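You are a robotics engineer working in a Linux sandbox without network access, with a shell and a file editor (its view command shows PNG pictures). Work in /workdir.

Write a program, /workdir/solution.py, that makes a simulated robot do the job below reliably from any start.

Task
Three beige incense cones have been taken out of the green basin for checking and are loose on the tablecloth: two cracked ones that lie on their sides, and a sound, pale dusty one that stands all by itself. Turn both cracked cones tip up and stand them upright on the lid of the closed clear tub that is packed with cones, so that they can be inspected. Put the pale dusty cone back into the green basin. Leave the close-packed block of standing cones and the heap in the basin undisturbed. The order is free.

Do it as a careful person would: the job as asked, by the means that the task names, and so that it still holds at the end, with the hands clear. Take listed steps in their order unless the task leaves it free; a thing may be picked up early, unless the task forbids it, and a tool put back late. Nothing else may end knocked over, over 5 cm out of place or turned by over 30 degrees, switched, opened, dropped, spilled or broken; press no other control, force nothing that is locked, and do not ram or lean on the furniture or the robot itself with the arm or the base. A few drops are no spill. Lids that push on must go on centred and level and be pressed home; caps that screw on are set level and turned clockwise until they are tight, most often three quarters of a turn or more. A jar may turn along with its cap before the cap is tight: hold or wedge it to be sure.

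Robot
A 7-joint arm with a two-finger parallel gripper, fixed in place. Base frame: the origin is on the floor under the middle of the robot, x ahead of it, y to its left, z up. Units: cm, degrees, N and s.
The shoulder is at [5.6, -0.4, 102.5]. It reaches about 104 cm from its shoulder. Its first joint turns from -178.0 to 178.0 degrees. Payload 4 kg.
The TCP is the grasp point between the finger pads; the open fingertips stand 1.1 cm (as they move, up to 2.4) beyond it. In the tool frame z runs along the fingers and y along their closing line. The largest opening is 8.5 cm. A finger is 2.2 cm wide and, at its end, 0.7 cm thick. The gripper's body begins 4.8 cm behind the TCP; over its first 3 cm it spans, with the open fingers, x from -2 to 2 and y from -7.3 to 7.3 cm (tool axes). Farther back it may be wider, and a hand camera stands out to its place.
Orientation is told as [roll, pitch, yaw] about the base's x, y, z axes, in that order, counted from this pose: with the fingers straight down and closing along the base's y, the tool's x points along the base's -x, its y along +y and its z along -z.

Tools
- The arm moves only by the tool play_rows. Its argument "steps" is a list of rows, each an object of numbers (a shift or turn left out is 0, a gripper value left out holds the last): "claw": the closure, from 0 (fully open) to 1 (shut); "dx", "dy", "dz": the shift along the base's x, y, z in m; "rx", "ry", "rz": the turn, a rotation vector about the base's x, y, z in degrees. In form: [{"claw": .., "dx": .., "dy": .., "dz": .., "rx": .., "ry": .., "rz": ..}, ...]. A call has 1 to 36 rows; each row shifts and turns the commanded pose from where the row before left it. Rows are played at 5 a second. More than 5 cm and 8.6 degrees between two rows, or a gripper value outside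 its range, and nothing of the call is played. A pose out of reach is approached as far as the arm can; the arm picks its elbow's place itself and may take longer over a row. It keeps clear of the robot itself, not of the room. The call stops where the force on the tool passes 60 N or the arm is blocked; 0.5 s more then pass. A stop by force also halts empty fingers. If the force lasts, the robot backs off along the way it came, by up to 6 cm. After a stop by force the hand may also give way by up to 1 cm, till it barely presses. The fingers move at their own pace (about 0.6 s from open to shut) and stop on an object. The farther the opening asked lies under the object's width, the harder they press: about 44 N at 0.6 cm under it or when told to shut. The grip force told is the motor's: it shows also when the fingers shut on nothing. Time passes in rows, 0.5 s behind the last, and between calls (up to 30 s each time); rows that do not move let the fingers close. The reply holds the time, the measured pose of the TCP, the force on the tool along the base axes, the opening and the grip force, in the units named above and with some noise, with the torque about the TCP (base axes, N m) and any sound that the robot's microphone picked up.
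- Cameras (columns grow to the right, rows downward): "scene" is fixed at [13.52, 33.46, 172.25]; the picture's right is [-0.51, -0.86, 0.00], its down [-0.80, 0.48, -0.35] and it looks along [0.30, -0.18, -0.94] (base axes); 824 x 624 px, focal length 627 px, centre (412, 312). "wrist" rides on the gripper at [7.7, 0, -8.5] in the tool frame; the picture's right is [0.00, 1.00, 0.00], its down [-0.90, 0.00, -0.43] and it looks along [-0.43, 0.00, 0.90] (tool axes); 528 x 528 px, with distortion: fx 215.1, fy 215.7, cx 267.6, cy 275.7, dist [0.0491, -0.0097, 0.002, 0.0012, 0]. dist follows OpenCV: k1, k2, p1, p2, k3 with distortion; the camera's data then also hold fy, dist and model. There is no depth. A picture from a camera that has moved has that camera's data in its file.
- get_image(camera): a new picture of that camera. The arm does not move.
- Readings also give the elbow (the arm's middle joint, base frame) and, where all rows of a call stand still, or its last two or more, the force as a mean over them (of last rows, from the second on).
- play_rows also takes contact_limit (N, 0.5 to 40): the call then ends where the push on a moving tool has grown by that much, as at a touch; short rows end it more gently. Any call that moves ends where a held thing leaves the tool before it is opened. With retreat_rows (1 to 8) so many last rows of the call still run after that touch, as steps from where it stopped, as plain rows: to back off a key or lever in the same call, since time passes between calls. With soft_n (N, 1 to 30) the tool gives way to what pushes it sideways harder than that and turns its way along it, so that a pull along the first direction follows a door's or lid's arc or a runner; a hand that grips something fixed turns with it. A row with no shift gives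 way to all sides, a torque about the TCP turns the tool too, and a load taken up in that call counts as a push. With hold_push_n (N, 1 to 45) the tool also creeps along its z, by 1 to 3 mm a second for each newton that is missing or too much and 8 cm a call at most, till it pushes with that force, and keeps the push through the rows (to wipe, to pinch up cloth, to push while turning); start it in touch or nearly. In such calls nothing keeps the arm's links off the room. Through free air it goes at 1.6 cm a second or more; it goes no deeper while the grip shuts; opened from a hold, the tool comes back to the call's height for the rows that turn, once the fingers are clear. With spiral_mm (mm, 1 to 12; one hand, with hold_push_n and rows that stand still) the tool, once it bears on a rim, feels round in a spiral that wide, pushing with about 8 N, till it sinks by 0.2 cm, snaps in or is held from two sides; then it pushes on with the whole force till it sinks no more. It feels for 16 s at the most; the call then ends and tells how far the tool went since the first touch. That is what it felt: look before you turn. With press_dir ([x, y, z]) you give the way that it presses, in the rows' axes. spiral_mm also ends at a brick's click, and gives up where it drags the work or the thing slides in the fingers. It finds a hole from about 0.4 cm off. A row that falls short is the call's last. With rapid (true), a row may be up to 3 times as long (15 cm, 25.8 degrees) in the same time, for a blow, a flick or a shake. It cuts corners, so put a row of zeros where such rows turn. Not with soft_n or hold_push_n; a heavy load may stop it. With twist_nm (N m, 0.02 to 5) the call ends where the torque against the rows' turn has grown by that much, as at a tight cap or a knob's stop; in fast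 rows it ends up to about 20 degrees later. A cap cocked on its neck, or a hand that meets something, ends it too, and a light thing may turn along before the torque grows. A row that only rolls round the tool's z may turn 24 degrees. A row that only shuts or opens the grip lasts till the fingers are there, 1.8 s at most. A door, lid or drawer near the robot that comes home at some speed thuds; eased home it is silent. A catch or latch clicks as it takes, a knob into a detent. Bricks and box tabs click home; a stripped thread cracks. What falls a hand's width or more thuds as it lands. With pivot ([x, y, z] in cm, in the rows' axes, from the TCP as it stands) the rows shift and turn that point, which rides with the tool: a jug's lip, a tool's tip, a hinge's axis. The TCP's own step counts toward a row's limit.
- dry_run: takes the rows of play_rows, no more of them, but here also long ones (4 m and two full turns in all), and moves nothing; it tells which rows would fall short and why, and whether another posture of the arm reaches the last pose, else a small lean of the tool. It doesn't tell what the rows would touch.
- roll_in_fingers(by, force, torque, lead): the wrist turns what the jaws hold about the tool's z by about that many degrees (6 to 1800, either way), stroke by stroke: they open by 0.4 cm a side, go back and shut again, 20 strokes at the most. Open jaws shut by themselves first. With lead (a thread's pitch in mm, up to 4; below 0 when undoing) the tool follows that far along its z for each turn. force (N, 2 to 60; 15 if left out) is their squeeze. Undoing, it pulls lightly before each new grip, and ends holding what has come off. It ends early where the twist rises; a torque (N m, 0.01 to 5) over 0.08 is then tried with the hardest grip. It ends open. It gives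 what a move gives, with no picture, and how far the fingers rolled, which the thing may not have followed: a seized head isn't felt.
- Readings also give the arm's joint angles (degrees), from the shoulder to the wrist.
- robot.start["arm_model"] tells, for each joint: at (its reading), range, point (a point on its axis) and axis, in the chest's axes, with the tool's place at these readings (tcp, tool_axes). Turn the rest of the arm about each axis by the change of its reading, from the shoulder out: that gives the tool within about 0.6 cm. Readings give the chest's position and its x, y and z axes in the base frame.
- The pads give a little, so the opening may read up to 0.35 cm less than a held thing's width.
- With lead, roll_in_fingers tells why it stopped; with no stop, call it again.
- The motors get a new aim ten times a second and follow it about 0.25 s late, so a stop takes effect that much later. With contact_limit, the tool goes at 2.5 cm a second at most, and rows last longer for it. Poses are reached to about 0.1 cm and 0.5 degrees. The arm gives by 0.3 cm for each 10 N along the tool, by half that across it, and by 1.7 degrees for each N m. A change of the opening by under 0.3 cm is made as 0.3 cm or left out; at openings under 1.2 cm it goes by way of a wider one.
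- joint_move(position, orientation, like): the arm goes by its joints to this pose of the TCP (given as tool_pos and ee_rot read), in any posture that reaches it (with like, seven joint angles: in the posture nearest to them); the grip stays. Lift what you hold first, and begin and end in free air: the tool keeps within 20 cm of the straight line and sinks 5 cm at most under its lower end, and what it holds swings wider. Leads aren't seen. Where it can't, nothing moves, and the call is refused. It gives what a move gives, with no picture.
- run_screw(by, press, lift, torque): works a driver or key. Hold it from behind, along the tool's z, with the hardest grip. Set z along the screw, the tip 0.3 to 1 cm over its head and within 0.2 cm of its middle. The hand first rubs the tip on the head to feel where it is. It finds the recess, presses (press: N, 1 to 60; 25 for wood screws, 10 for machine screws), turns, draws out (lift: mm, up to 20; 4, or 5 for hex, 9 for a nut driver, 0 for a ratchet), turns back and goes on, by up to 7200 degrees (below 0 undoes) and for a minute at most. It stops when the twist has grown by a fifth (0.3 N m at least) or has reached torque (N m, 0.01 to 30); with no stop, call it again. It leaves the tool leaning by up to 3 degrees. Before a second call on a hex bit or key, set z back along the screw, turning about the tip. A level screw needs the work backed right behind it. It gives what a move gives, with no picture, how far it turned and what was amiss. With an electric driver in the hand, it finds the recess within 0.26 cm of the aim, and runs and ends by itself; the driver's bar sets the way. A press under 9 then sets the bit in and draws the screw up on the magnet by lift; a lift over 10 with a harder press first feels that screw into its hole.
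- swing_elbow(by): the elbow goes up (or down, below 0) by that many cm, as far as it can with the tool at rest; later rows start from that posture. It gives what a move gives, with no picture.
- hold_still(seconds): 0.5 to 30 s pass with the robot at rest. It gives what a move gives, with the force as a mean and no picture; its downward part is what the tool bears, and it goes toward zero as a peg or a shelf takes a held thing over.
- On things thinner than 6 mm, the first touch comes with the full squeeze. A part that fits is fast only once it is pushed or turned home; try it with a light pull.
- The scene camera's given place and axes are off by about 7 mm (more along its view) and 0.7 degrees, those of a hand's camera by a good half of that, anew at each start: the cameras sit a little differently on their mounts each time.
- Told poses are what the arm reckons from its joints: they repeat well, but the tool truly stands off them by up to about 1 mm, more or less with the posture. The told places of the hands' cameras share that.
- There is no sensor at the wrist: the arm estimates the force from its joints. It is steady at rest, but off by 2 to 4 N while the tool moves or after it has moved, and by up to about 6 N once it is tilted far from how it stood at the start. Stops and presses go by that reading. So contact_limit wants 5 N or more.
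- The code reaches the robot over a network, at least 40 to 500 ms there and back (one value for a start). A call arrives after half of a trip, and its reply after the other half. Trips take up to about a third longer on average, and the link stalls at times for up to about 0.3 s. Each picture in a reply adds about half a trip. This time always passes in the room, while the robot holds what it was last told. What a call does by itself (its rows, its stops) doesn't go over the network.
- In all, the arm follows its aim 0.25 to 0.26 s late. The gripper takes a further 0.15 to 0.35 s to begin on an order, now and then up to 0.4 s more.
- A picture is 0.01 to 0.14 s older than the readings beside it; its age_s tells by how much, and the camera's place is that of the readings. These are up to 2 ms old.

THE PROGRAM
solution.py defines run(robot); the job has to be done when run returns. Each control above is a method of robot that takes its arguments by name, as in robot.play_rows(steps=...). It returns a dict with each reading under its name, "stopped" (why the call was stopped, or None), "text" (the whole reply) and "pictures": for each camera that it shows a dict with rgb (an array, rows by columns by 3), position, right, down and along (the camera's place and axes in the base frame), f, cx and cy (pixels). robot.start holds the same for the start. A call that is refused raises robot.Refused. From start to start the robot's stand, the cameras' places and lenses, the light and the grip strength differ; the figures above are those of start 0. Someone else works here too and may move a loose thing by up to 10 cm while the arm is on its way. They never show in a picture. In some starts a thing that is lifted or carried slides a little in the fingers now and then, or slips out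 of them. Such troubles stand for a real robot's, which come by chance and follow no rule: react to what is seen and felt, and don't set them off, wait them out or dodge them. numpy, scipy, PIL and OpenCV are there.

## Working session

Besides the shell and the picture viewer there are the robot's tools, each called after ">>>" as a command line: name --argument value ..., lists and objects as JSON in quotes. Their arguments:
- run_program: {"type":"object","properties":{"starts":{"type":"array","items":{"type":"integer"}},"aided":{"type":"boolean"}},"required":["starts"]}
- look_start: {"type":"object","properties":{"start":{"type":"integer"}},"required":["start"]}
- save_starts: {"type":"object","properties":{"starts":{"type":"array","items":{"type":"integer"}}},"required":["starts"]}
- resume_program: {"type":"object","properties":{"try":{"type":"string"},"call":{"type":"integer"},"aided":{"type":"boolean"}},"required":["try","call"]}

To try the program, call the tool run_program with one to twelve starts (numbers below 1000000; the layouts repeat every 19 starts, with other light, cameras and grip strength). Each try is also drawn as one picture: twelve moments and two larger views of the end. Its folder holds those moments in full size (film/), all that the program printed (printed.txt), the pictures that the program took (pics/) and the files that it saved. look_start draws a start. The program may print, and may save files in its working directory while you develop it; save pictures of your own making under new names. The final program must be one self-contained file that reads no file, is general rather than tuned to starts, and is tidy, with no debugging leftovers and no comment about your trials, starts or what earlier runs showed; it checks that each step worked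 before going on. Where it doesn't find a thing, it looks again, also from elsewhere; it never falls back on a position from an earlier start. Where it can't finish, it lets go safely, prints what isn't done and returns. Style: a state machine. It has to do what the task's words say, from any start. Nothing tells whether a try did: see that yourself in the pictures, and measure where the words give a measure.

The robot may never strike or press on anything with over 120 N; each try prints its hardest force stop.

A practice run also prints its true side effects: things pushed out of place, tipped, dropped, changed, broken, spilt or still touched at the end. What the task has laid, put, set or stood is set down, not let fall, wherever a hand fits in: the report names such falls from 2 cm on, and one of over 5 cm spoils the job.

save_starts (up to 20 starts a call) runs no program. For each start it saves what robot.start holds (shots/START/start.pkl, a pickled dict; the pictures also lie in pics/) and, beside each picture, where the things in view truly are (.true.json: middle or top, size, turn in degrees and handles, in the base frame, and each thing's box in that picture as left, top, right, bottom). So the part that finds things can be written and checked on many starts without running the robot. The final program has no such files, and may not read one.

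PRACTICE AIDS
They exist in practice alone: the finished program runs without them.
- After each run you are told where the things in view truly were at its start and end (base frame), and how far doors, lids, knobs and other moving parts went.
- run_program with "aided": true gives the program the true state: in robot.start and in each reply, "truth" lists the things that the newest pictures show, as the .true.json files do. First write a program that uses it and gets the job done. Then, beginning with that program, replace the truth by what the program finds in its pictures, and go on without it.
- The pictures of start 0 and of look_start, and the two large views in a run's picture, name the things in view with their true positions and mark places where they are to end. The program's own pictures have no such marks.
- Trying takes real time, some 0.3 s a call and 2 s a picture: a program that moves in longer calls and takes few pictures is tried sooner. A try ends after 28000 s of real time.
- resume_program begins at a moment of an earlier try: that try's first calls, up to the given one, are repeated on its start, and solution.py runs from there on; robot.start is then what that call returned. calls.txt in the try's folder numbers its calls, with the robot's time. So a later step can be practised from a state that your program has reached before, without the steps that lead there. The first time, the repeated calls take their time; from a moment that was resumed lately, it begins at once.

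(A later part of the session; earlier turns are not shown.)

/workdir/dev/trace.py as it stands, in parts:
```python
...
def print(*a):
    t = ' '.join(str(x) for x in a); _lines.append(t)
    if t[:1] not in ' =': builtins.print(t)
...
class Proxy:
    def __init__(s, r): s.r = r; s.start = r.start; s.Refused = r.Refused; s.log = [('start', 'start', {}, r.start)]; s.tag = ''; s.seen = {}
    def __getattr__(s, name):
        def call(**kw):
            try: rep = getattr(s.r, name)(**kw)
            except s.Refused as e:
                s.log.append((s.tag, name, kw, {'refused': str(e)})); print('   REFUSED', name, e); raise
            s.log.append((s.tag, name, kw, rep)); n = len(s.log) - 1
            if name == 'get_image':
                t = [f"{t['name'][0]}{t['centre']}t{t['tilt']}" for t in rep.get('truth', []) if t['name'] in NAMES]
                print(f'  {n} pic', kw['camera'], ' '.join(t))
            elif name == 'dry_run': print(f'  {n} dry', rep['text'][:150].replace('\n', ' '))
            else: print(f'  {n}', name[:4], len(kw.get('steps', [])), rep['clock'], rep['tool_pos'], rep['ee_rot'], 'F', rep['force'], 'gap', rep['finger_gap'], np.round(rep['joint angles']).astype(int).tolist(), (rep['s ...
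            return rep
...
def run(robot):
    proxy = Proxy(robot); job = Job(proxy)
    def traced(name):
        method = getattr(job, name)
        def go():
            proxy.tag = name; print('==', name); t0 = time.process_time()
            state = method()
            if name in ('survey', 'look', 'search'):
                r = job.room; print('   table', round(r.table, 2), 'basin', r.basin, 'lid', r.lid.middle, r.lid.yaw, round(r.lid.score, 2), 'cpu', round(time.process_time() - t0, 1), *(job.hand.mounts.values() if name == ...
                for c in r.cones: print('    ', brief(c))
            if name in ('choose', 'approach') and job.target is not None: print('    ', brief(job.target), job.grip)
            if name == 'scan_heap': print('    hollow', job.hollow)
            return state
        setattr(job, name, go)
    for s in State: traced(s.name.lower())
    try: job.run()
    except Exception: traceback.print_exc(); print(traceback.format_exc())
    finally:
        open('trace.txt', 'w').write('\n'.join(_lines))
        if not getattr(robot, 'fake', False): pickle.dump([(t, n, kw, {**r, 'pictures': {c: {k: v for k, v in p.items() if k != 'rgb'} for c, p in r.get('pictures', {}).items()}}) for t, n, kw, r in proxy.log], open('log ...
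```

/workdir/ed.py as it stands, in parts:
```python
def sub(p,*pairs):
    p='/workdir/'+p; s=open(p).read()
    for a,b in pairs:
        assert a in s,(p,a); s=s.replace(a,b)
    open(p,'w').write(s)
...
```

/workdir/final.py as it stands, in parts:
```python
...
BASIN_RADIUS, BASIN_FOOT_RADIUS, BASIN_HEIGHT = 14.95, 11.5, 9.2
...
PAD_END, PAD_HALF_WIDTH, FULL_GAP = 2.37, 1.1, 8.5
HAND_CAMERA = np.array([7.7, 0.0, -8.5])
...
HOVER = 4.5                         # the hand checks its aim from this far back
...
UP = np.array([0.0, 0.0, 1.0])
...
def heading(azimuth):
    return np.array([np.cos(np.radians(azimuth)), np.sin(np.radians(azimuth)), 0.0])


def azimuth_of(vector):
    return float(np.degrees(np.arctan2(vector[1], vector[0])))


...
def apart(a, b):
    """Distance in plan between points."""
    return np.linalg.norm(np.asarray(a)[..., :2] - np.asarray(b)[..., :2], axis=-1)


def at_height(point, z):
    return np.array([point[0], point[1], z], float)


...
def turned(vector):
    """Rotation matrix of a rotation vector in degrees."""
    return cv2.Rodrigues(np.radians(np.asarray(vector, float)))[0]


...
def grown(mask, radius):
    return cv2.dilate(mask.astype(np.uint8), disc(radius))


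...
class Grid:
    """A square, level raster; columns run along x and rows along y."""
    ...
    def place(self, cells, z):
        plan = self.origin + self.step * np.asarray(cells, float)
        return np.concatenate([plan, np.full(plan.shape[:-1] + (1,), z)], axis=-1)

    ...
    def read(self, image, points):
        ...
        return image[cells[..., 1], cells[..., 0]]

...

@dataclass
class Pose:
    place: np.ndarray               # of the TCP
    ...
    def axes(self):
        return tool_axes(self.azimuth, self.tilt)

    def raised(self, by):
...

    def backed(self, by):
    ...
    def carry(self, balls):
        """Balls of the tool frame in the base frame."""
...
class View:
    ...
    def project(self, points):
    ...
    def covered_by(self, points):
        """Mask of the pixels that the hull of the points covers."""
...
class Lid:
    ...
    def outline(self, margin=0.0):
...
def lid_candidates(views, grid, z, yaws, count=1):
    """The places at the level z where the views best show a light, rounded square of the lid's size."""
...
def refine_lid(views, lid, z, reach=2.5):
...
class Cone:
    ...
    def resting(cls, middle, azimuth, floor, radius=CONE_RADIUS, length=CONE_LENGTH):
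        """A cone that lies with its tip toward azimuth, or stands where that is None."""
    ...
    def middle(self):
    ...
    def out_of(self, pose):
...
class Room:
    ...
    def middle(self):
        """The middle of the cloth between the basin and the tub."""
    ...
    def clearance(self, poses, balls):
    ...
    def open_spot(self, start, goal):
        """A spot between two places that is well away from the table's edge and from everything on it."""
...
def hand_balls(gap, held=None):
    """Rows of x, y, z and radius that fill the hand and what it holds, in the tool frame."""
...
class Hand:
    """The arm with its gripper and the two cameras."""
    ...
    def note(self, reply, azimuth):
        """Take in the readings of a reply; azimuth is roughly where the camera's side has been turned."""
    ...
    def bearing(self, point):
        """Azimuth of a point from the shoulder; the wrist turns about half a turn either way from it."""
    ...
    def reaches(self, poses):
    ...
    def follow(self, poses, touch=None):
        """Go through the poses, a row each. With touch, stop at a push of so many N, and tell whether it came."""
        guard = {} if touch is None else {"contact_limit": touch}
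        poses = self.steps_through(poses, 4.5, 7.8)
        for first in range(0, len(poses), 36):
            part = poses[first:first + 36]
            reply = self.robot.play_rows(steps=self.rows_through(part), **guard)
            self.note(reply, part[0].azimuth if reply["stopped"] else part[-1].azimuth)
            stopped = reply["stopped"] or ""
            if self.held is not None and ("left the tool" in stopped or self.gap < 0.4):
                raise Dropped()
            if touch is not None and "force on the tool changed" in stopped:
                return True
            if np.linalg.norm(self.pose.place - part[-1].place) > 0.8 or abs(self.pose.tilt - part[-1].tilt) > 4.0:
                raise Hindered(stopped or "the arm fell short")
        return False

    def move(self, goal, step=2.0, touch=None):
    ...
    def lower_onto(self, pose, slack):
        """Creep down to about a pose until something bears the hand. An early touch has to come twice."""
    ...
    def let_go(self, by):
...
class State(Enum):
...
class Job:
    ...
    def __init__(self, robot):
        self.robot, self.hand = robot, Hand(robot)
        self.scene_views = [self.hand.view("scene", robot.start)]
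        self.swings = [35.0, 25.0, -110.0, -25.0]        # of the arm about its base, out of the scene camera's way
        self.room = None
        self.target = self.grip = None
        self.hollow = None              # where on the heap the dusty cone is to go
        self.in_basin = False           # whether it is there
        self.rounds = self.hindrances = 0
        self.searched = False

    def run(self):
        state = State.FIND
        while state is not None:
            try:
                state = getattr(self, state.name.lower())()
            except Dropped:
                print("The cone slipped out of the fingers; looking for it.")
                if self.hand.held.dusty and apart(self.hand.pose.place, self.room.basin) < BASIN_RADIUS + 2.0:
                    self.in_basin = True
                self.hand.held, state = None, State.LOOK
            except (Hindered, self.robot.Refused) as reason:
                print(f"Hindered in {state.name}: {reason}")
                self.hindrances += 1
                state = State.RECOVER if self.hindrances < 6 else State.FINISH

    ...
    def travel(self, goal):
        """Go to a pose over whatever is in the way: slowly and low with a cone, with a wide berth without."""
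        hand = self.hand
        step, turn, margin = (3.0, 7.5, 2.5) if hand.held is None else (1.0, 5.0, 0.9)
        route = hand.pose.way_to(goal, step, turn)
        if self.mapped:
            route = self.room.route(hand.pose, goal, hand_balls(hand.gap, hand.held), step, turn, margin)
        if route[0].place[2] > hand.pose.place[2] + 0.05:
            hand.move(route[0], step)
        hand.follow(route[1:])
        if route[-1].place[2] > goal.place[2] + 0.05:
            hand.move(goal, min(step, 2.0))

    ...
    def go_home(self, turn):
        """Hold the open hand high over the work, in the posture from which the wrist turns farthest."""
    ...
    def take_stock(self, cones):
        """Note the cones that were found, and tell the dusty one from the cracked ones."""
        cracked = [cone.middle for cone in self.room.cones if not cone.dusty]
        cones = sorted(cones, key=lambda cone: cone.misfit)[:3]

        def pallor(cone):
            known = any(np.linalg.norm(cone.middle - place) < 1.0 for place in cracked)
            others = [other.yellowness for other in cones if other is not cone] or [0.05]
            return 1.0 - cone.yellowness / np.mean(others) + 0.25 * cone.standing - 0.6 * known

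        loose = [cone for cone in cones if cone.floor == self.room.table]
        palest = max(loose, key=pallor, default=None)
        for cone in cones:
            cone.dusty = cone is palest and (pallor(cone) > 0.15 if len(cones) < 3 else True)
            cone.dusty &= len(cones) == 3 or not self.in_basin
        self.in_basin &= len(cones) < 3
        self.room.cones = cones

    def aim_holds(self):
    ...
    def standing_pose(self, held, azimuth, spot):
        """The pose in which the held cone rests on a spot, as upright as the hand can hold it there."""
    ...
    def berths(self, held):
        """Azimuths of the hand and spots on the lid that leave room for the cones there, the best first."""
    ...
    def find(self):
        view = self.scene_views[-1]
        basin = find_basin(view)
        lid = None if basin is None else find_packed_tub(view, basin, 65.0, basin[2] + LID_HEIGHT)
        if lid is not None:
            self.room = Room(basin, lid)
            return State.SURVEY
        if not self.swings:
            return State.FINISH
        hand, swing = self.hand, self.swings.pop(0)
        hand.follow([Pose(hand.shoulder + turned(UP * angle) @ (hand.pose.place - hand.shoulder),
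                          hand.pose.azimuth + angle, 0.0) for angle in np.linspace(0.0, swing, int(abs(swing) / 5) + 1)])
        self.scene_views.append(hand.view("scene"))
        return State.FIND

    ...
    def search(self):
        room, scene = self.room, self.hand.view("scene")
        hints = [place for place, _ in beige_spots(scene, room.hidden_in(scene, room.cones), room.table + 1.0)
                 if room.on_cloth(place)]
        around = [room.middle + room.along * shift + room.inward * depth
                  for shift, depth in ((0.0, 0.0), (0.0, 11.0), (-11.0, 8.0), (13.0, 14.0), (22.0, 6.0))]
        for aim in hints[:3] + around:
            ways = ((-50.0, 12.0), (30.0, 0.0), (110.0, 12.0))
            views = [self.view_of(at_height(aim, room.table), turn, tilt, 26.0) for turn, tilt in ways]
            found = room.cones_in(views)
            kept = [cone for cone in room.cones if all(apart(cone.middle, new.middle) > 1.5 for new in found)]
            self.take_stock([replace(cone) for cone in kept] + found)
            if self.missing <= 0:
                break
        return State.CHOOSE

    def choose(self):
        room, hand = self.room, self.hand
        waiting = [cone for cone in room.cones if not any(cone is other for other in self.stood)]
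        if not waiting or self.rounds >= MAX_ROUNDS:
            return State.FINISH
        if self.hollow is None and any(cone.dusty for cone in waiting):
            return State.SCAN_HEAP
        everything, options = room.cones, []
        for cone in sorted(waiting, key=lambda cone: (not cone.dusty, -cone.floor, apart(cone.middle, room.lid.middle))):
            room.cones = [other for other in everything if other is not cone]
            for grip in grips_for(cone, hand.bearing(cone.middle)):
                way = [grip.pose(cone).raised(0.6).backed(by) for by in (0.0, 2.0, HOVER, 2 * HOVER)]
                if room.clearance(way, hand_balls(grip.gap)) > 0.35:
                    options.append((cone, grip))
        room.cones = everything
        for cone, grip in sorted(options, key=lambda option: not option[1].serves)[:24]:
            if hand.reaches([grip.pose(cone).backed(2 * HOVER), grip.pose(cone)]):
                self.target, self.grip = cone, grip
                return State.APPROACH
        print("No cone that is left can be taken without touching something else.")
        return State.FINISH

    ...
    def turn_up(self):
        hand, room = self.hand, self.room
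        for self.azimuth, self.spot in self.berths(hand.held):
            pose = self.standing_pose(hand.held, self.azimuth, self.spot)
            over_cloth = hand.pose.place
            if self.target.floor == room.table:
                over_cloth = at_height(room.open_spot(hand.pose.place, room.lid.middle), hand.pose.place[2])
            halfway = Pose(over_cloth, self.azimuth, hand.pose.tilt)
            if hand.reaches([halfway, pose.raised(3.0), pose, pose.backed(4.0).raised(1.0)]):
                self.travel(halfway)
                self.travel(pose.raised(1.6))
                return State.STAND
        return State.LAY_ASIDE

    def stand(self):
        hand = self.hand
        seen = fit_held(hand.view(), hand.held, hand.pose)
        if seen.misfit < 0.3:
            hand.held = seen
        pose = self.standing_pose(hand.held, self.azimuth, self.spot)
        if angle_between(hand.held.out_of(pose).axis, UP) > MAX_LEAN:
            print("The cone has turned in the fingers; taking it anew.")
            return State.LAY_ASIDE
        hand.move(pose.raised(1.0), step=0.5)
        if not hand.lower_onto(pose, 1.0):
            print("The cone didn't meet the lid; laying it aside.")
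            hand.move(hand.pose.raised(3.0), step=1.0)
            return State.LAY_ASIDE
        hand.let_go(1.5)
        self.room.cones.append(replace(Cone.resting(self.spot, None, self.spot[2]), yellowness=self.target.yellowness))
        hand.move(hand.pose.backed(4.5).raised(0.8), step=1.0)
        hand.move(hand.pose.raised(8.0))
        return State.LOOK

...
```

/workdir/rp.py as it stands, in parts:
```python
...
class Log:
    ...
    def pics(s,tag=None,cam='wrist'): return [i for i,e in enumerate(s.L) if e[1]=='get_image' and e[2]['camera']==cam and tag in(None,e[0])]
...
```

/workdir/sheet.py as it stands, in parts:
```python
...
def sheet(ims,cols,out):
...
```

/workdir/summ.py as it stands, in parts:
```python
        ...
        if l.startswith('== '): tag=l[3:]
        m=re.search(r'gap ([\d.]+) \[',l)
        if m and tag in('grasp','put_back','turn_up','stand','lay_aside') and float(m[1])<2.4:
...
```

```bash
cd /workdir && cat rp.py; ls runs/010_start25 runs/009_start6 runs/008_start1; ls runs/010_start25/pics | head -50 | tr '\n' ' '; cat runs/010_start25/printed.txt; cat ed.py; python3 -m pyflakes final.py 2>&1 | head; awk 'length>120{print FILENAME": "FNR}' src/*.py
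```

```text
"""offline helpers: load a run's log, rebuild views"""
import pickle,time,sys,glob,re
exec(open('/workdir/final.py').read())
from sheet import sheet
np.set_printoptions(precision=2,suppress=True,linewidth=200)
def rundir(n): return sorted(glob.glob(f'/workdir/runs/*_start{n}') or glob.glob(f'/workdir/runs/{n}*'))[-1]
class Log:
    def __init__(s,n):
        s.dir=rundir(n); s.L=pickle.load(open(s.dir+'/log.pkl','rb')); s.text=open((glob.glob(s.dir+'/trace.txt')+[s.dir+'/printed.txt'])[0]).read()
        files=sorted(glob.glob(s.dir+'/pics/*.png')); rd=lambda f:cv2.imread(f)[...,::-1].copy()
        s.L[0][3]['pictures']['scene']['rgb']=rd(files[0]); s.L[0][3]['pictures']['wrist']['rgb']=rd(files[1])
        for f,e in zip(files[2:],[e for e in s.L if e[1]=='get_image']): e[3]['pictures'][e[2]['camera']]['rgb']=rd(f)
        class R: start=s.L[0][3]
        s.hand=Hand(R)
        m=re.search(r'table ([\d.]+) .*cpu [\d.]+ \[(.*?)\] \[(.*?)\]',s.text)
        if m:
            s.table=float(m[1]); s.hand.mounts['wrist'][:]=np.array(m[2].split(),float); s.hand.mounts['scene'][:]=np.array(m[3].split(),float)
    def view(s,i):
        if i==0: return s.hand.view('scene',s.L[0][3])
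        j=max(k for k in range(i) if 'tool_pos' in s.L[k][3]); s.hand.note(s.L[j][3],0.)
        return s.hand.view(s.L[i][2]['camera'],s.L[i][3])
    def pics(s,tag=None,cam='wrist'): return [i for i,e in enumerate(s.L) if e[1]=='get_image' and e[2]['camera']==cam and tag in(None,e[0])]
    def truth(s,i,name): return [t for t in s.L[i][3].get('truth',[]) if t['name']==name]
def bgr(v): return v.rgb[...,::-1].copy()
def label(im,t): cv2.putText(im,str(t),(5,20),0,.7,(0,255,255),2); return im
if __name__=='__main__':
    g=Log(sys.argv[1]); ids=eval(sys.argv[2]) if len(sys.argv)>2 else g.pics(); crop=eval(sys.argv[3]) if len(sys.argv)>3 else None
    ims=[]
    for i in ids:
        im=bgr(g.view(i))
        if crop: x,y,w,h,k=crop; im=cv2.resize(im[y:y+h,x:x+w],None,fx=k,fy=k,interpolation=cv2.INTER_CUBIC)
        ims.append(label(cv2.resize(im,ims[0].shape[1::-1]) if ims else im,i))
    sheet(ims,int(sys.argv[4]) if len(sys.argv)>4 else 3,'/workdir/v/a.jpg')
runs/008_start1:
calls.txt
film
film.png
pics
printed.txt
solution.py

runs/009_start6:
calls.txt
film
film.png
pics
printed.txt
solution.py
trace.txt

runs/010_start25:
calls.txt
film
film.png
pics
printed.txt
solution.py
trace.txt
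000_scene.json 000_scene.png 000_wrist.json 000_wrist.png 003_wrist.json 003_wrist.png 004_scene.json 004_scene.png 006_wrist.json 006_wrist.png 009_wrist.json 009_wrist.png 011_wrist.json 011_wrist.png 014_wrist.json 014_wrist.png 015_scene.json 015_scene.png 018_wrist.json 018_wrist.png 020_wrist.json 020_wrist.png 022_wrist.json 022_wrist.png 029_wrist.json 029_wrist.png 032_wrist.json 032_wrist.png 053_wrist.json 053_wrist.png 055_wrist.json 055_wrist.png 058_wrist.json 058_wrist.png 063_wrist.json 063_wrist.png 066_wrist.json 066_wrist.png 079_wrist.json 079_wrist.png 090_wrist.json 090_wrist.png 093_wrist.json 093_wrist.png 095_wrist.json 095_wrist.png 100_wrist.json 100_wrist.png 104_wrist.json 104_wrist.png Done: both cracked cones stand on the lid, and the dusty one is in the basin.
def sub(p,*pairs):
    p='/workdir/'+p; s=open(p).read()
    for a,b in pairs:
        assert a in s,(p,a); s=s.replace(a,b)
    open(p,'w').write(s)
def between(p,start,end,new):
    p='/workdir/'+p; s=open(p).read(); a=s.index(start); b=s.index(end,a+1) if end else len(s)
    open(p,'w').write(s[:a]+new+s[b:])
python3.13: No module named pyflakes
src/p6_job.py: 160
src/p6_job.py: 218
```

```bash
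cd /workdir; cat runs/010_start25/pics/079_wrist.json | tr -d '\n ' | cut -c1-600; echo; find . -name 'log.pkl' | head; ls runs/007_start0; grep -n "pic wrist" -A1 runs/010_start25/trace.txt | grep -B1 held
```

```text
{"position":[63.24,-3.88,94.2],"right":[0.8501,-0.5266,-0.0014],"down":[-0.2638,-0.4236,-0.8666],"along":[0.4557,0.7371,-0.499],"f":215.1,"cx":267.6,"cy":275.7,"fy":215.7,"dist":[0.0491,-0.0097,0.002,0.0012,0],"model":"radial","age_s":0.026}

./runs/006_start19/log.pkl
./runs/002_start0/log.pkl
./runs/003_start0/log.pkl
calls.txt
film
film.png
pics
printed.txt
solution.py
89:  63 pic wrist 
90-   held was [-1.79  0.    1.68] [0.99 0.   0.12] now [-1.78  0.    1.84] [ 1.    0.   -0.02] mis=0.05 world [68.34  4.28 85.83] lean 3.4
--
131:  93 pic wrist 
132-   held was [-1.83  0.    1.82] [1.   0.   0.07] now [-1.91 -0.14  1.97] [1.   0.03 0.03] mis=0.08 world [64.27  6.88 85.56] lean 6.0
```

```bash
cd /workdir && cat > rq.py <<'EOF'
"""offline helpers: rebuild views from a run folder's pics/*.json and trace.txt"""
import json,glob,re,sys,time
exec(open('/workdir/final.py').read())
from sheet import sheet
np.set_printoptions(precision=2,suppress=True,linewidth=200)
class Run:
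    def __init__(s,prefix):
        s.dir=sorted(glob.glob(f'/workdir/runs/{prefix}'))[-1]; s.text=open(s.dir+'/trace.txt').read()
        m=re.search(r'table ([\d.]+) .*cpu [\d.]+ \[(.*?)\] \[(.*?)\]',s.text)
        s.mounts={'wrist':np.zeros(6),'scene':np.zeros(6)}
        if m: s.table=float(m[1]); s.mounts={'wrist':np.array(m[2].split(),float),'scene':np.array(m[3].split(),float)}
        files=sorted(glob.glob(s.dir+'/pics/*.png'))[2:]; s.pics={}; tag='';gap=8.5;k=0
        for l in s.text.split('\n'):
            if l.startswith('== '): tag=l[3:]
            g=re.search(r'gap ([\d.]+) \[',l)
            if g: gap=float(g[1])
            m=re.match(r'  (\d+) pic (\w+)',l)
            if m: s.pics[int(m[1])]=(tag,m[2],files[k],gap); k+=1
    def ids(s,tag=None,cam='wrist'): return [i for i,p in s.pics.items() if p[1]==cam and tag in(None,p[0])]
    def view(s,i):
        tag,cam,f,gap=s.pics[i]; p=json.load(open(f[:-3]+'json')); p['rgb']=cv2.imread(f)[...,::-1].copy()
        h=Hand.__new__(Hand); h.mounts=s.mounts; h.gap=gap
        if cam=='wrist':
            A=np.column_stack([p['right'],p['down'],p['along']]); B=np.array([[0,1,0],[-.9,0,-.43],[-.43,0,.9]]).T
            B/=np.linalg.norm(B,axis=0); h.axes=Rotation.from_matrix(A@B.T).as_matrix()
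            h.pose=Pose(np.array(p['position'])-h.axes@HAND_CAMERA,azimuth_of(h.axes[:,1])+90,float(np.degrees(np.arctan2(-h.axes[2,0],-h.axes[2,2]))))
        s.hand=h
        return h.view(cam,{'pictures':{cam:p}})
def bgr(v): return v.rgb[...,::-1].copy()
def label(im,t): cv2.putText(im,str(t),(5,20),0,.7,(0,255,255),2); return im
if __name__=='__main__':
    g=Run(sys.argv[1]); ids=eval(sys.argv[2]); crop=eval(sys.argv[3]) if len(sys.argv)>3 else None
    ims=[]
    for i in ids:
        im=bgr(g.view(i))
        if crop: x,y,w,h,k=crop; im=cv2.resize(im[y:y+h,x:x+w],None,fx=k,fy=k,interpolation=cv2.INTER_CUBIC)
        ims.append(label(cv2.resize(im,ims[0].shape[1::-1]) if ims else im,i))
    sheet(ims,int(sys.argv[4]) if len(sys.argv)>4 else 3,'/workdir/v/a.jpg')
EOF
cat > t_lid.py <<'EOF'
from rq import *
ims=[]
for d in sorted(glob.glob('runs/010_*')):
    g=Run(d[5:]); m=re.search(r'lid \[(.*?)\] ([\d.-]+)',g.text); lid=Lid(np.array(m[1].split(),float),float(m[2]))
    for i in g.ids('stand'):
        v=g.view(i); t=time.time()
        r=lid_candidates([v],Grid(lid.middle,20.,.3),lid.middle[2],np.arange(0,90,6.))[0]; f=refine_lid([v],r,lid.middle[2])
        print(d[5:],i,(f.middle-lid.middle)[:2],f.yaw-lid.yaw,round(f.score,2),round(time.time()-t,1))
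        im=bgr(v); cv2.polylines(im,[np.rint(v.project(f.outline())).astype(np.int32)],True,(255,0,0),1)
        if len(ims)<6: ims.append(im[:400,40:490])
sheet(ims,3,'v/a.jpg')
EOF
python3 t_lid.py
```

```text
010_start15 63 [16.25 -0.42] 0.0 0.16 0.1
010_start15 93 [14.75  0.35] 0.0 0.17 0.1
010_start16 63 [16.38 -0.3 ] 0.0 0.19 0.1
010_start16 93 [14.88  0.3 ] 0.0 0.2 0.1
010_start17 63 [15.82 -0.55] 0.0 0.18 0.1
010_start17 94 [14.45  0.3 ] 0.0 0.18 0.1
010_start18 63 [16.12 -0.55] 0.0 0.19 0.1
010_start18 94 [14.87  0.3 ] 0.0 0.19 0.1
010_start20 63 [16.43 -0.6 ] -3.0 0.17 0.1
010_start20 94 [14.75  0.12] -3.0 0.17 0.1
010_start21 62 [16.25 -0.43] 0.0 0.19 0.1
010_start21 93 [15.    0.42] 0.0 0.18 0.1
010_start22 63 [16.12 -0.73] 0.0 0.19 0.1
010_start22 93 [14.75  0.17] 0.0 0.18 0.1
010_start23 63 [16.25 -0.3 ] 0.0 0.18 0.1
010_start23 95 [14.87  0.47] 0.0 0.18 0.1
010_start24 63 [16.67 -0.55] 0.0 0.18 0.1
010_start24 94 [15.17  0.05] 0.0 0.19 0.1
010_start25 63 [16.38 -0.43] 0.0 0.19 0.1
010_start25 93 [14.88  0.3 ] 0.0 0.19 0.1
010_start26 66 [16.25 -0.6 ] 0.0 0.19 0.1
010_start26 97 [14.75  0.05] 0.0 0.17 0.1
010_start27 63 [16.12 -0.25] 0.0 0.19 0.1
010_start27 93 [14.87  0.6 ] 0.0 0.19 0.1
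```

View /workdir/v/a.jpg

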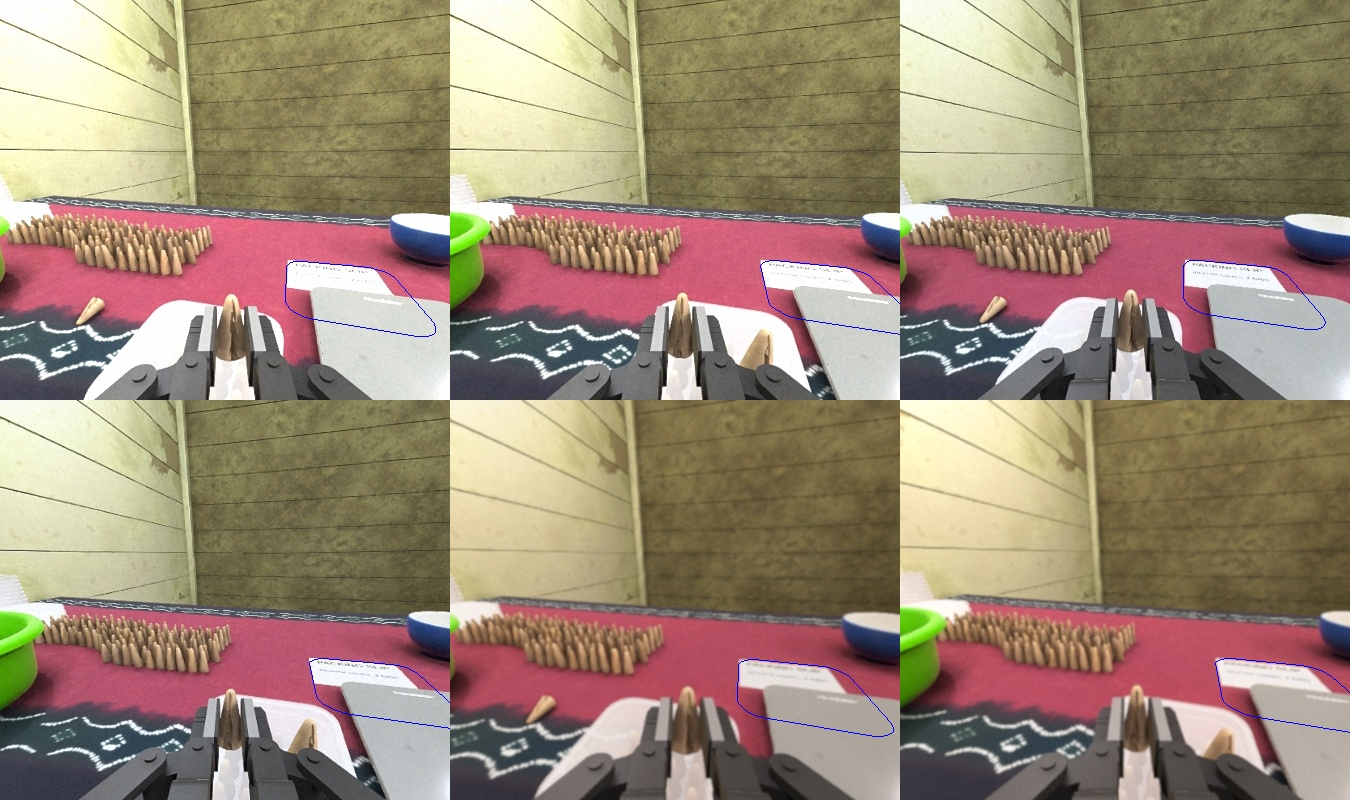

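```bash
cd /workdir && cat > t_lid.py <<'EOF'
from rq import *
ims=[]
def share(view,lid):
    face=view.covered_by(lid.outline(-0.8)) & (grown(view.fingers,4)==0)
    face[360:]=False
    light=(view.lightness>95)|(view.beige>0.5)
    return np.mean(light[face]) if face.any() else 0., face
for d in sorted(glob.glob('runs/010_*')+glob.glob('runs/009_*')):
    g=Run(d[5:]); m=re.search(r'lid \[(.*?)\] ([\d.-]+)',g.text); lid=Lid(np.array(m[1].split(),float),float(m[2]))
    for i in g.ids('stand'):
        v=g.view(i); s,face=share(v,lid)
        print(d[5:],i,round(s,2),face.sum(),np.array([share(v,replace(lid,middle=lid.middle+3*heading(a)))[0] for a in range(0,360,45)]))
        im=bgr(v); cv2.drawContours(im,cv2.findContours(face.astype(np.uint8),cv2.RETR_LIST,cv2.CHAIN_APPROX_NONE)[0],-1,(255,0,0),1)
        cv2.drawContours(im,cv2.findContours(v.fingers.astype(np.uint8),cv2.RETR_LIST,cv2.CHAIN_APPROX_NONE)[0],-1,(0,255,0),1)
        if len(ims)<6: ims.append(im[250:,40:490])
sheet(ims,3,'v/a.jpg')
EOF
python3 t_lid.py | awk 'NR%3==0'
```

```text
009_start11 63 0.97 1770 [0.79 0.71 0.54 0.43 0.54 0.95 0.95 0.96]
009_start12 94 0.96 1816 [0.59 0.65 0.65 0.83 0.91 0.9  0.72 0.74]
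009_start14 63 0.97 1426 [0.84 0.74 0.54 0.4  0.56 0.95 0.96 0.97]
009_start6 94 0.98 1713 [0.59 0.66 0.71 0.89 0.97 0.96 0.74 0.74]
009_start9 63 1.0 1444 [0.91 0.84 0.62 0.48 0.61 1.   1.   1.  ]
010_start15 93 0.99 1976 [0.58 0.69 0.68 0.86 0.98 0.98 0.73 0.7 ]
010_start17 63 0.97 1658 [0.87 0.74 0.53 0.4  0.54 0.94 0.95 0.96]
010_start18 94 0.99 1937 [0.52 0.65 0.7  0.95 0.98 0.98 0.69 0.68]
010_start21 62 1.0 1723 [0.82 0.74 0.59 0.46 0.62 1.   1.   1.  ]
010_start22 93 0.98 1797 [0.54 0.65 0.69 0.91 0.96 0.95 0.71 0.71]
010_start24 63 0.99 1486 [0.85 0.76 0.56 0.46 0.58 0.98 0.99 0.99]
010_start25 93 0.98 2043 [0.54 0.62 0.62 0.85 0.95 0.94 0.69 0.71]
010_start27 63 0.95 1547 [0.8  0.72 0.55 0.44 0.59 0.93 0.92 0.93]
```

View /workdir/v/a.jpg

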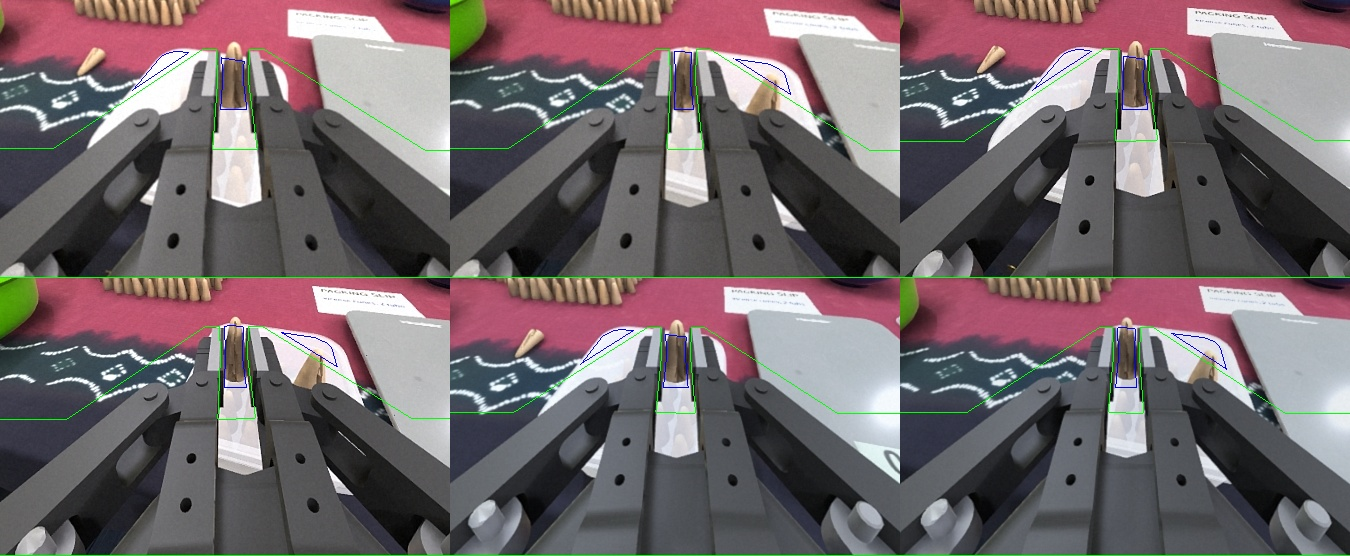

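```bash
cd /workdir && cp -r src src_v1 && python3 - <<'EOF'
from ed import *
sub('src/p3_cones.py',("@dataclass\nclass Cone:","@dataclass(eq=False)\nclass Cone:"))
sub('src/p5_hand.py',('self.note(reply, part[0].azimuth if reply["stopped"] else part[-1].azimuth)','self.note(reply, part[len(part) // 2].azimuth)'))
sub('src/p6_job.py',
("""        self.target = self.grip = None
""","""        self.target = self.grip = None  # the cone that is being dealt with, and how it is taken
        self.berth = None               # the hand's azimuth and the spot on the lid for a cracked cone
"""),
("        self.searched = False\n",""),
("< BASIN_RADIUS + 2.0:\n                    self.in_basin","< BASIN_RADIUS:\n                    self.in_basin"),
("""        loose = [cone for cone in cones if cone.floor == self.room.table]
        palest = max(loose, key=pallor, default=None)
        for cone in cones:
            cone.dusty = cone is palest and (pallor(cone) > 0.15 if len(cones) < 3 else True)
            cone.dusty &= len(cones) == 3 or not self.in_basin
        self.in_basin &= len(cones) < 3
        self.room.cones = cones
""","""        dusty = max((cone for cone in cones if cone.floor == self.room.table), key=pallor, default=None)
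        if len(cones) == 3:
            self.in_basin = False
        elif self.in_basin or dusty is None or pallor(dusty) < 0.15:
            dusty = None
        self.room.cones = [replace(cone, dusty=cone is dusty) for cone in cones]
"""),
("self.take_stock([replace(cone) for cone in kept] + found)","self.take_stock(kept + found)"),
("""        waiting = [cone for cone in room.cones if not any(cone is other for other in self.stood)]
""","""        waiting = [cone for cone in room.cones if cone not in self.stood]
        waiting.sort(key=lambda cone: (not cone.dusty, -cone.floor, apart(cone.middle, room.lid.middle)))
"""),
("""        for cone in sorted(waiting, key=lambda cone: (not cone.dusty, -cone.floor, apart(cone.middle, room.lid.middle))):
""","""        for cone in waiting:
"""),
("""        hand, swing = self.hand, self.swings.pop(0)
        hand.follow([Pose(hand.shoulder + turned(UP * angle) @ (hand.pose.place - hand.shoulder),
                          hand.pose.azimuth + angle, 0.0) for angle in np.linspace(0.0, swing, int(abs(swing) / 5) + 1)])
""","""        hand, swing = self.hand, self.swings.pop(0)
        arm = hand.pose.place - hand.shoulder
        hand.follow([Pose(hand.shoulder + turned(UP * angle) @ arm, hand.pose.azimuth + angle, 0.0)
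                     for angle in np.linspace(0.0, swing, int(abs(swing) / 5) + 1)])
"""),
("""        for self.azimuth, self.spot in self.berths(hand.held):
            pose = self.standing_pose(hand.held, self.azimuth, self.spot)
            over_cloth = hand.pose.place
            if self.target.floor == room.table:
                over_cloth = at_height(room.open_spot(hand.pose.place, room.lid.middle), hand.pose.place[2])
            halfway = Pose(over_cloth, self.azimuth, hand.pose.tilt)
            if hand.reaches([halfway, pose.raised(3.0), pose, pose.backed(4.0).raised(1.0)]):
                self.travel(halfway)
""","""        turning_place = hand.pose.place
        if self.target.floor == room.table:
            turning_place = at_height(room.open_spot(turning_place, room.lid.middle), turning_place[2])
        for azimuth, spot in self.berths(hand.held):
            pose = self.standing_pose(hand.held, azimuth, spot)
            halfway = Pose(turning_place, azimuth, hand.pose.tilt)
            if hand.reaches([halfway, pose.raised(3.0), pose, pose.backed(4.0).raised(1.0)]):
                self.berth = azimuth, spot
                self.travel(halfway)
"""),
("""        hand = self.hand
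        seen = fit_held""","""        hand, (azimuth, spot) = self.hand, self.berth
        seen = fit_held"""),
("self.standing_pose(hand.held, self.azimuth, self.spot)","self.standing_pose(hand.held, azimuth, spot)"),
("Cone.resting(self.spot, None, self.spot[2])","Cone.resting(spot, None, spot[2])"),
)
sub('dev/trace.py',
("    for s in State: traced(s.name.lower())\n","    if 'add_troubles' in globals(): add_troubles(job, proxy)\n    for s in State: traced(s.name.lower())\n"),
("""            try: rep = getattr(s.r, name)(**kw)
""","""            try: rep = s.hook(name, kw) if s.hook else getattr(s.r, name)(**kw)
"""),
("s.seen = {}","s.hook = None"),
("""        if not getattr(robot, 'fake', False): pickle""","""        if 0: pickle"""))
EOF
cat > dev/exp.py <<'EOF'


# ================================================================ practice of the recovery paths
P_MOVE, P_DROP, SALT = 0.6, 0.0, 1
def add_troubles(job, proxy):
    rng = np.random.default_rng(int(abs(sum(proxy.start['joint angles'])) * 10 + proxy.start['pictures']['scene']['rgb'].sum()) + SALT)
    hand, left, plan = job.hand, {'move': 3, 'drop': 2}, {}
    grasp = job.grasp
    def troubled_grasp():
        room, target, grip = job.room, job.target, job.grip
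        state = grasp(); plan.clear()
        if hand.held is None: return state
        if left['move'] and not left.pop('just', 0) and target.floor == room.table and rng.random() < P_MOVE:
            for _ in range(400):
                spot = at_height(target.middle + heading(rng.uniform(0, 360)) * rng.uniform(1.0, 10.0), room.table)
                pose = Pose(np.zeros(3), hand.bearing(spot) + rng.uniform(-165, 165), grip.tilt)
                load = pose.carry(hand_balls(hand.gap, hand.held))
                pose = replace(pose, place=spot - at_height(hand.held.out_of(pose).middle, np.min(load[:, 2] - load[:, 3])))
                if room.grid.read(room.from_edge, spot) > 2.5 and room.clearance([pose.raised(0.5), pose.backed(5)], hand_balls(hand.gap + 0.8, hand.held)) > 0.3: break
            left['move'] -= 1; left['just'] = 1
            c = hand.held.out_of(pose); print('   EXP move to', c.middle, c.azimuth)
            job.travel(pose.raised(1.5)); hand.lower_onto(pose, 0.6); hand.move(hand.pose.raised(0.15)); hand.let_go(0.8)
            hand.move(hand.pose.backed(HOVER), step=1.0); hand.move(hand.pose.raised(12.0))
            room.cones.append(target)
            job.go_home(30.0)
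            return State.APPROACH
        if left['drop'] and state is not State.LAY_ASIDE and rng.random() < P_DROP:
            left['drop'] -= 1
            plan['rows'] = int(rng.uniform(1, 32) if target.dusty else rng.uniform(1, 30) if rng.random() < 0.3 else 999)
            plan['late'] = rng.uniform(0.3, 1.0) if rng.random() < 0.5 else rng.uniform(0.8, 1.0)
        return state
    job.grasp = troubled_grasp
    def hook(name, kw):
        if name == 'play_rows' and plan and hand.held is not None and proxy.tag in ('turn_up', 'put_back', 'stand') and 'claw' not in kw['steps'][0]:
            steps = kw['steps']; tilting = sum(np.hypot(r['rx'], r['ry']) for r in steps) > 50
            k = int(np.ceil(plan['late'] * len(steps))) if tilting and plan['rows'] > 900 else plan['rows']
            if k <= len(steps) or proxy.tag == 'stand':
                plan.clear()
                rep = proxy.r.play_rows(steps=steps[:max(k, 1)]); print('   EXP drop at', rep['tool_pos'], rep['ee_rot'])
                proxy.r.play_rows(steps=[{'claw': 1 - (hand.gap + 1.4) / FULL_GAP}])
                rep = proxy.r.play_rows(steps=[{'claw': 1.0}] if rng.random() < 0 else [{'claw': 1 - (hand.gap + 1.4) / FULL_GAP}])
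                rep['stopped'] = 'stopped in row 1: the held thing left the tool'
                return rep
            if plan['rows'] < 900: plan['rows'] -= len(steps)
        return getattr(proxy.r, name)(**kw)
    proxy.hook = hook
EOF
cat > build.sh <<'EOF'
#!/bin/bash
cd /workdir
cat src/p[0-9]_*.py > final.py
case "$1" in
dev) cat final.py dev/trace.py > solution.py;;
exp) cat final.py dev/trace.py dev/exp.py > solution.py;;
*) cp final.py solution.py;;
esac
python3 -c "import ast;ast.parse(open('/workdir/solution.py').read())" && wc -l solution.py
EOF
cat > summ2.py <<'EOF'
import sys,glob,re,os
AB=dict(find='F',survey='SV',look='L',search='SEARCH',choose='',scan_heap='H',approach='a',grasp='g',put_back='PB',turn_up='t',stand='ST',lay_aside='ASIDE',recover='RECOVER',finish='END')
for d in sorted(sum((glob.glob(f'/workdir/runs/{a}*') for a in sys.argv[1:]),[])):
    out=[]
    for l in open(d+'/trace.txt').read().split('\n'):
        if l.startswith('== '): out.append(AB[l[3:]])
        elif 'EXP' in l: out.append('{'+re.sub(r'(\d+)\.\d+',r'\1',re.sub(r'\s+',' ',l[7:]))+'}')
        elif l and l[0]!=' ': out.append('<'+l[:(28 if not l.startswith('Hind') else 150)]+'>')
    print(os.path.basename(d),' '.join(o for o in out if o))
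EOF
./build.sh exp
```

```text
1395 solution.py
```

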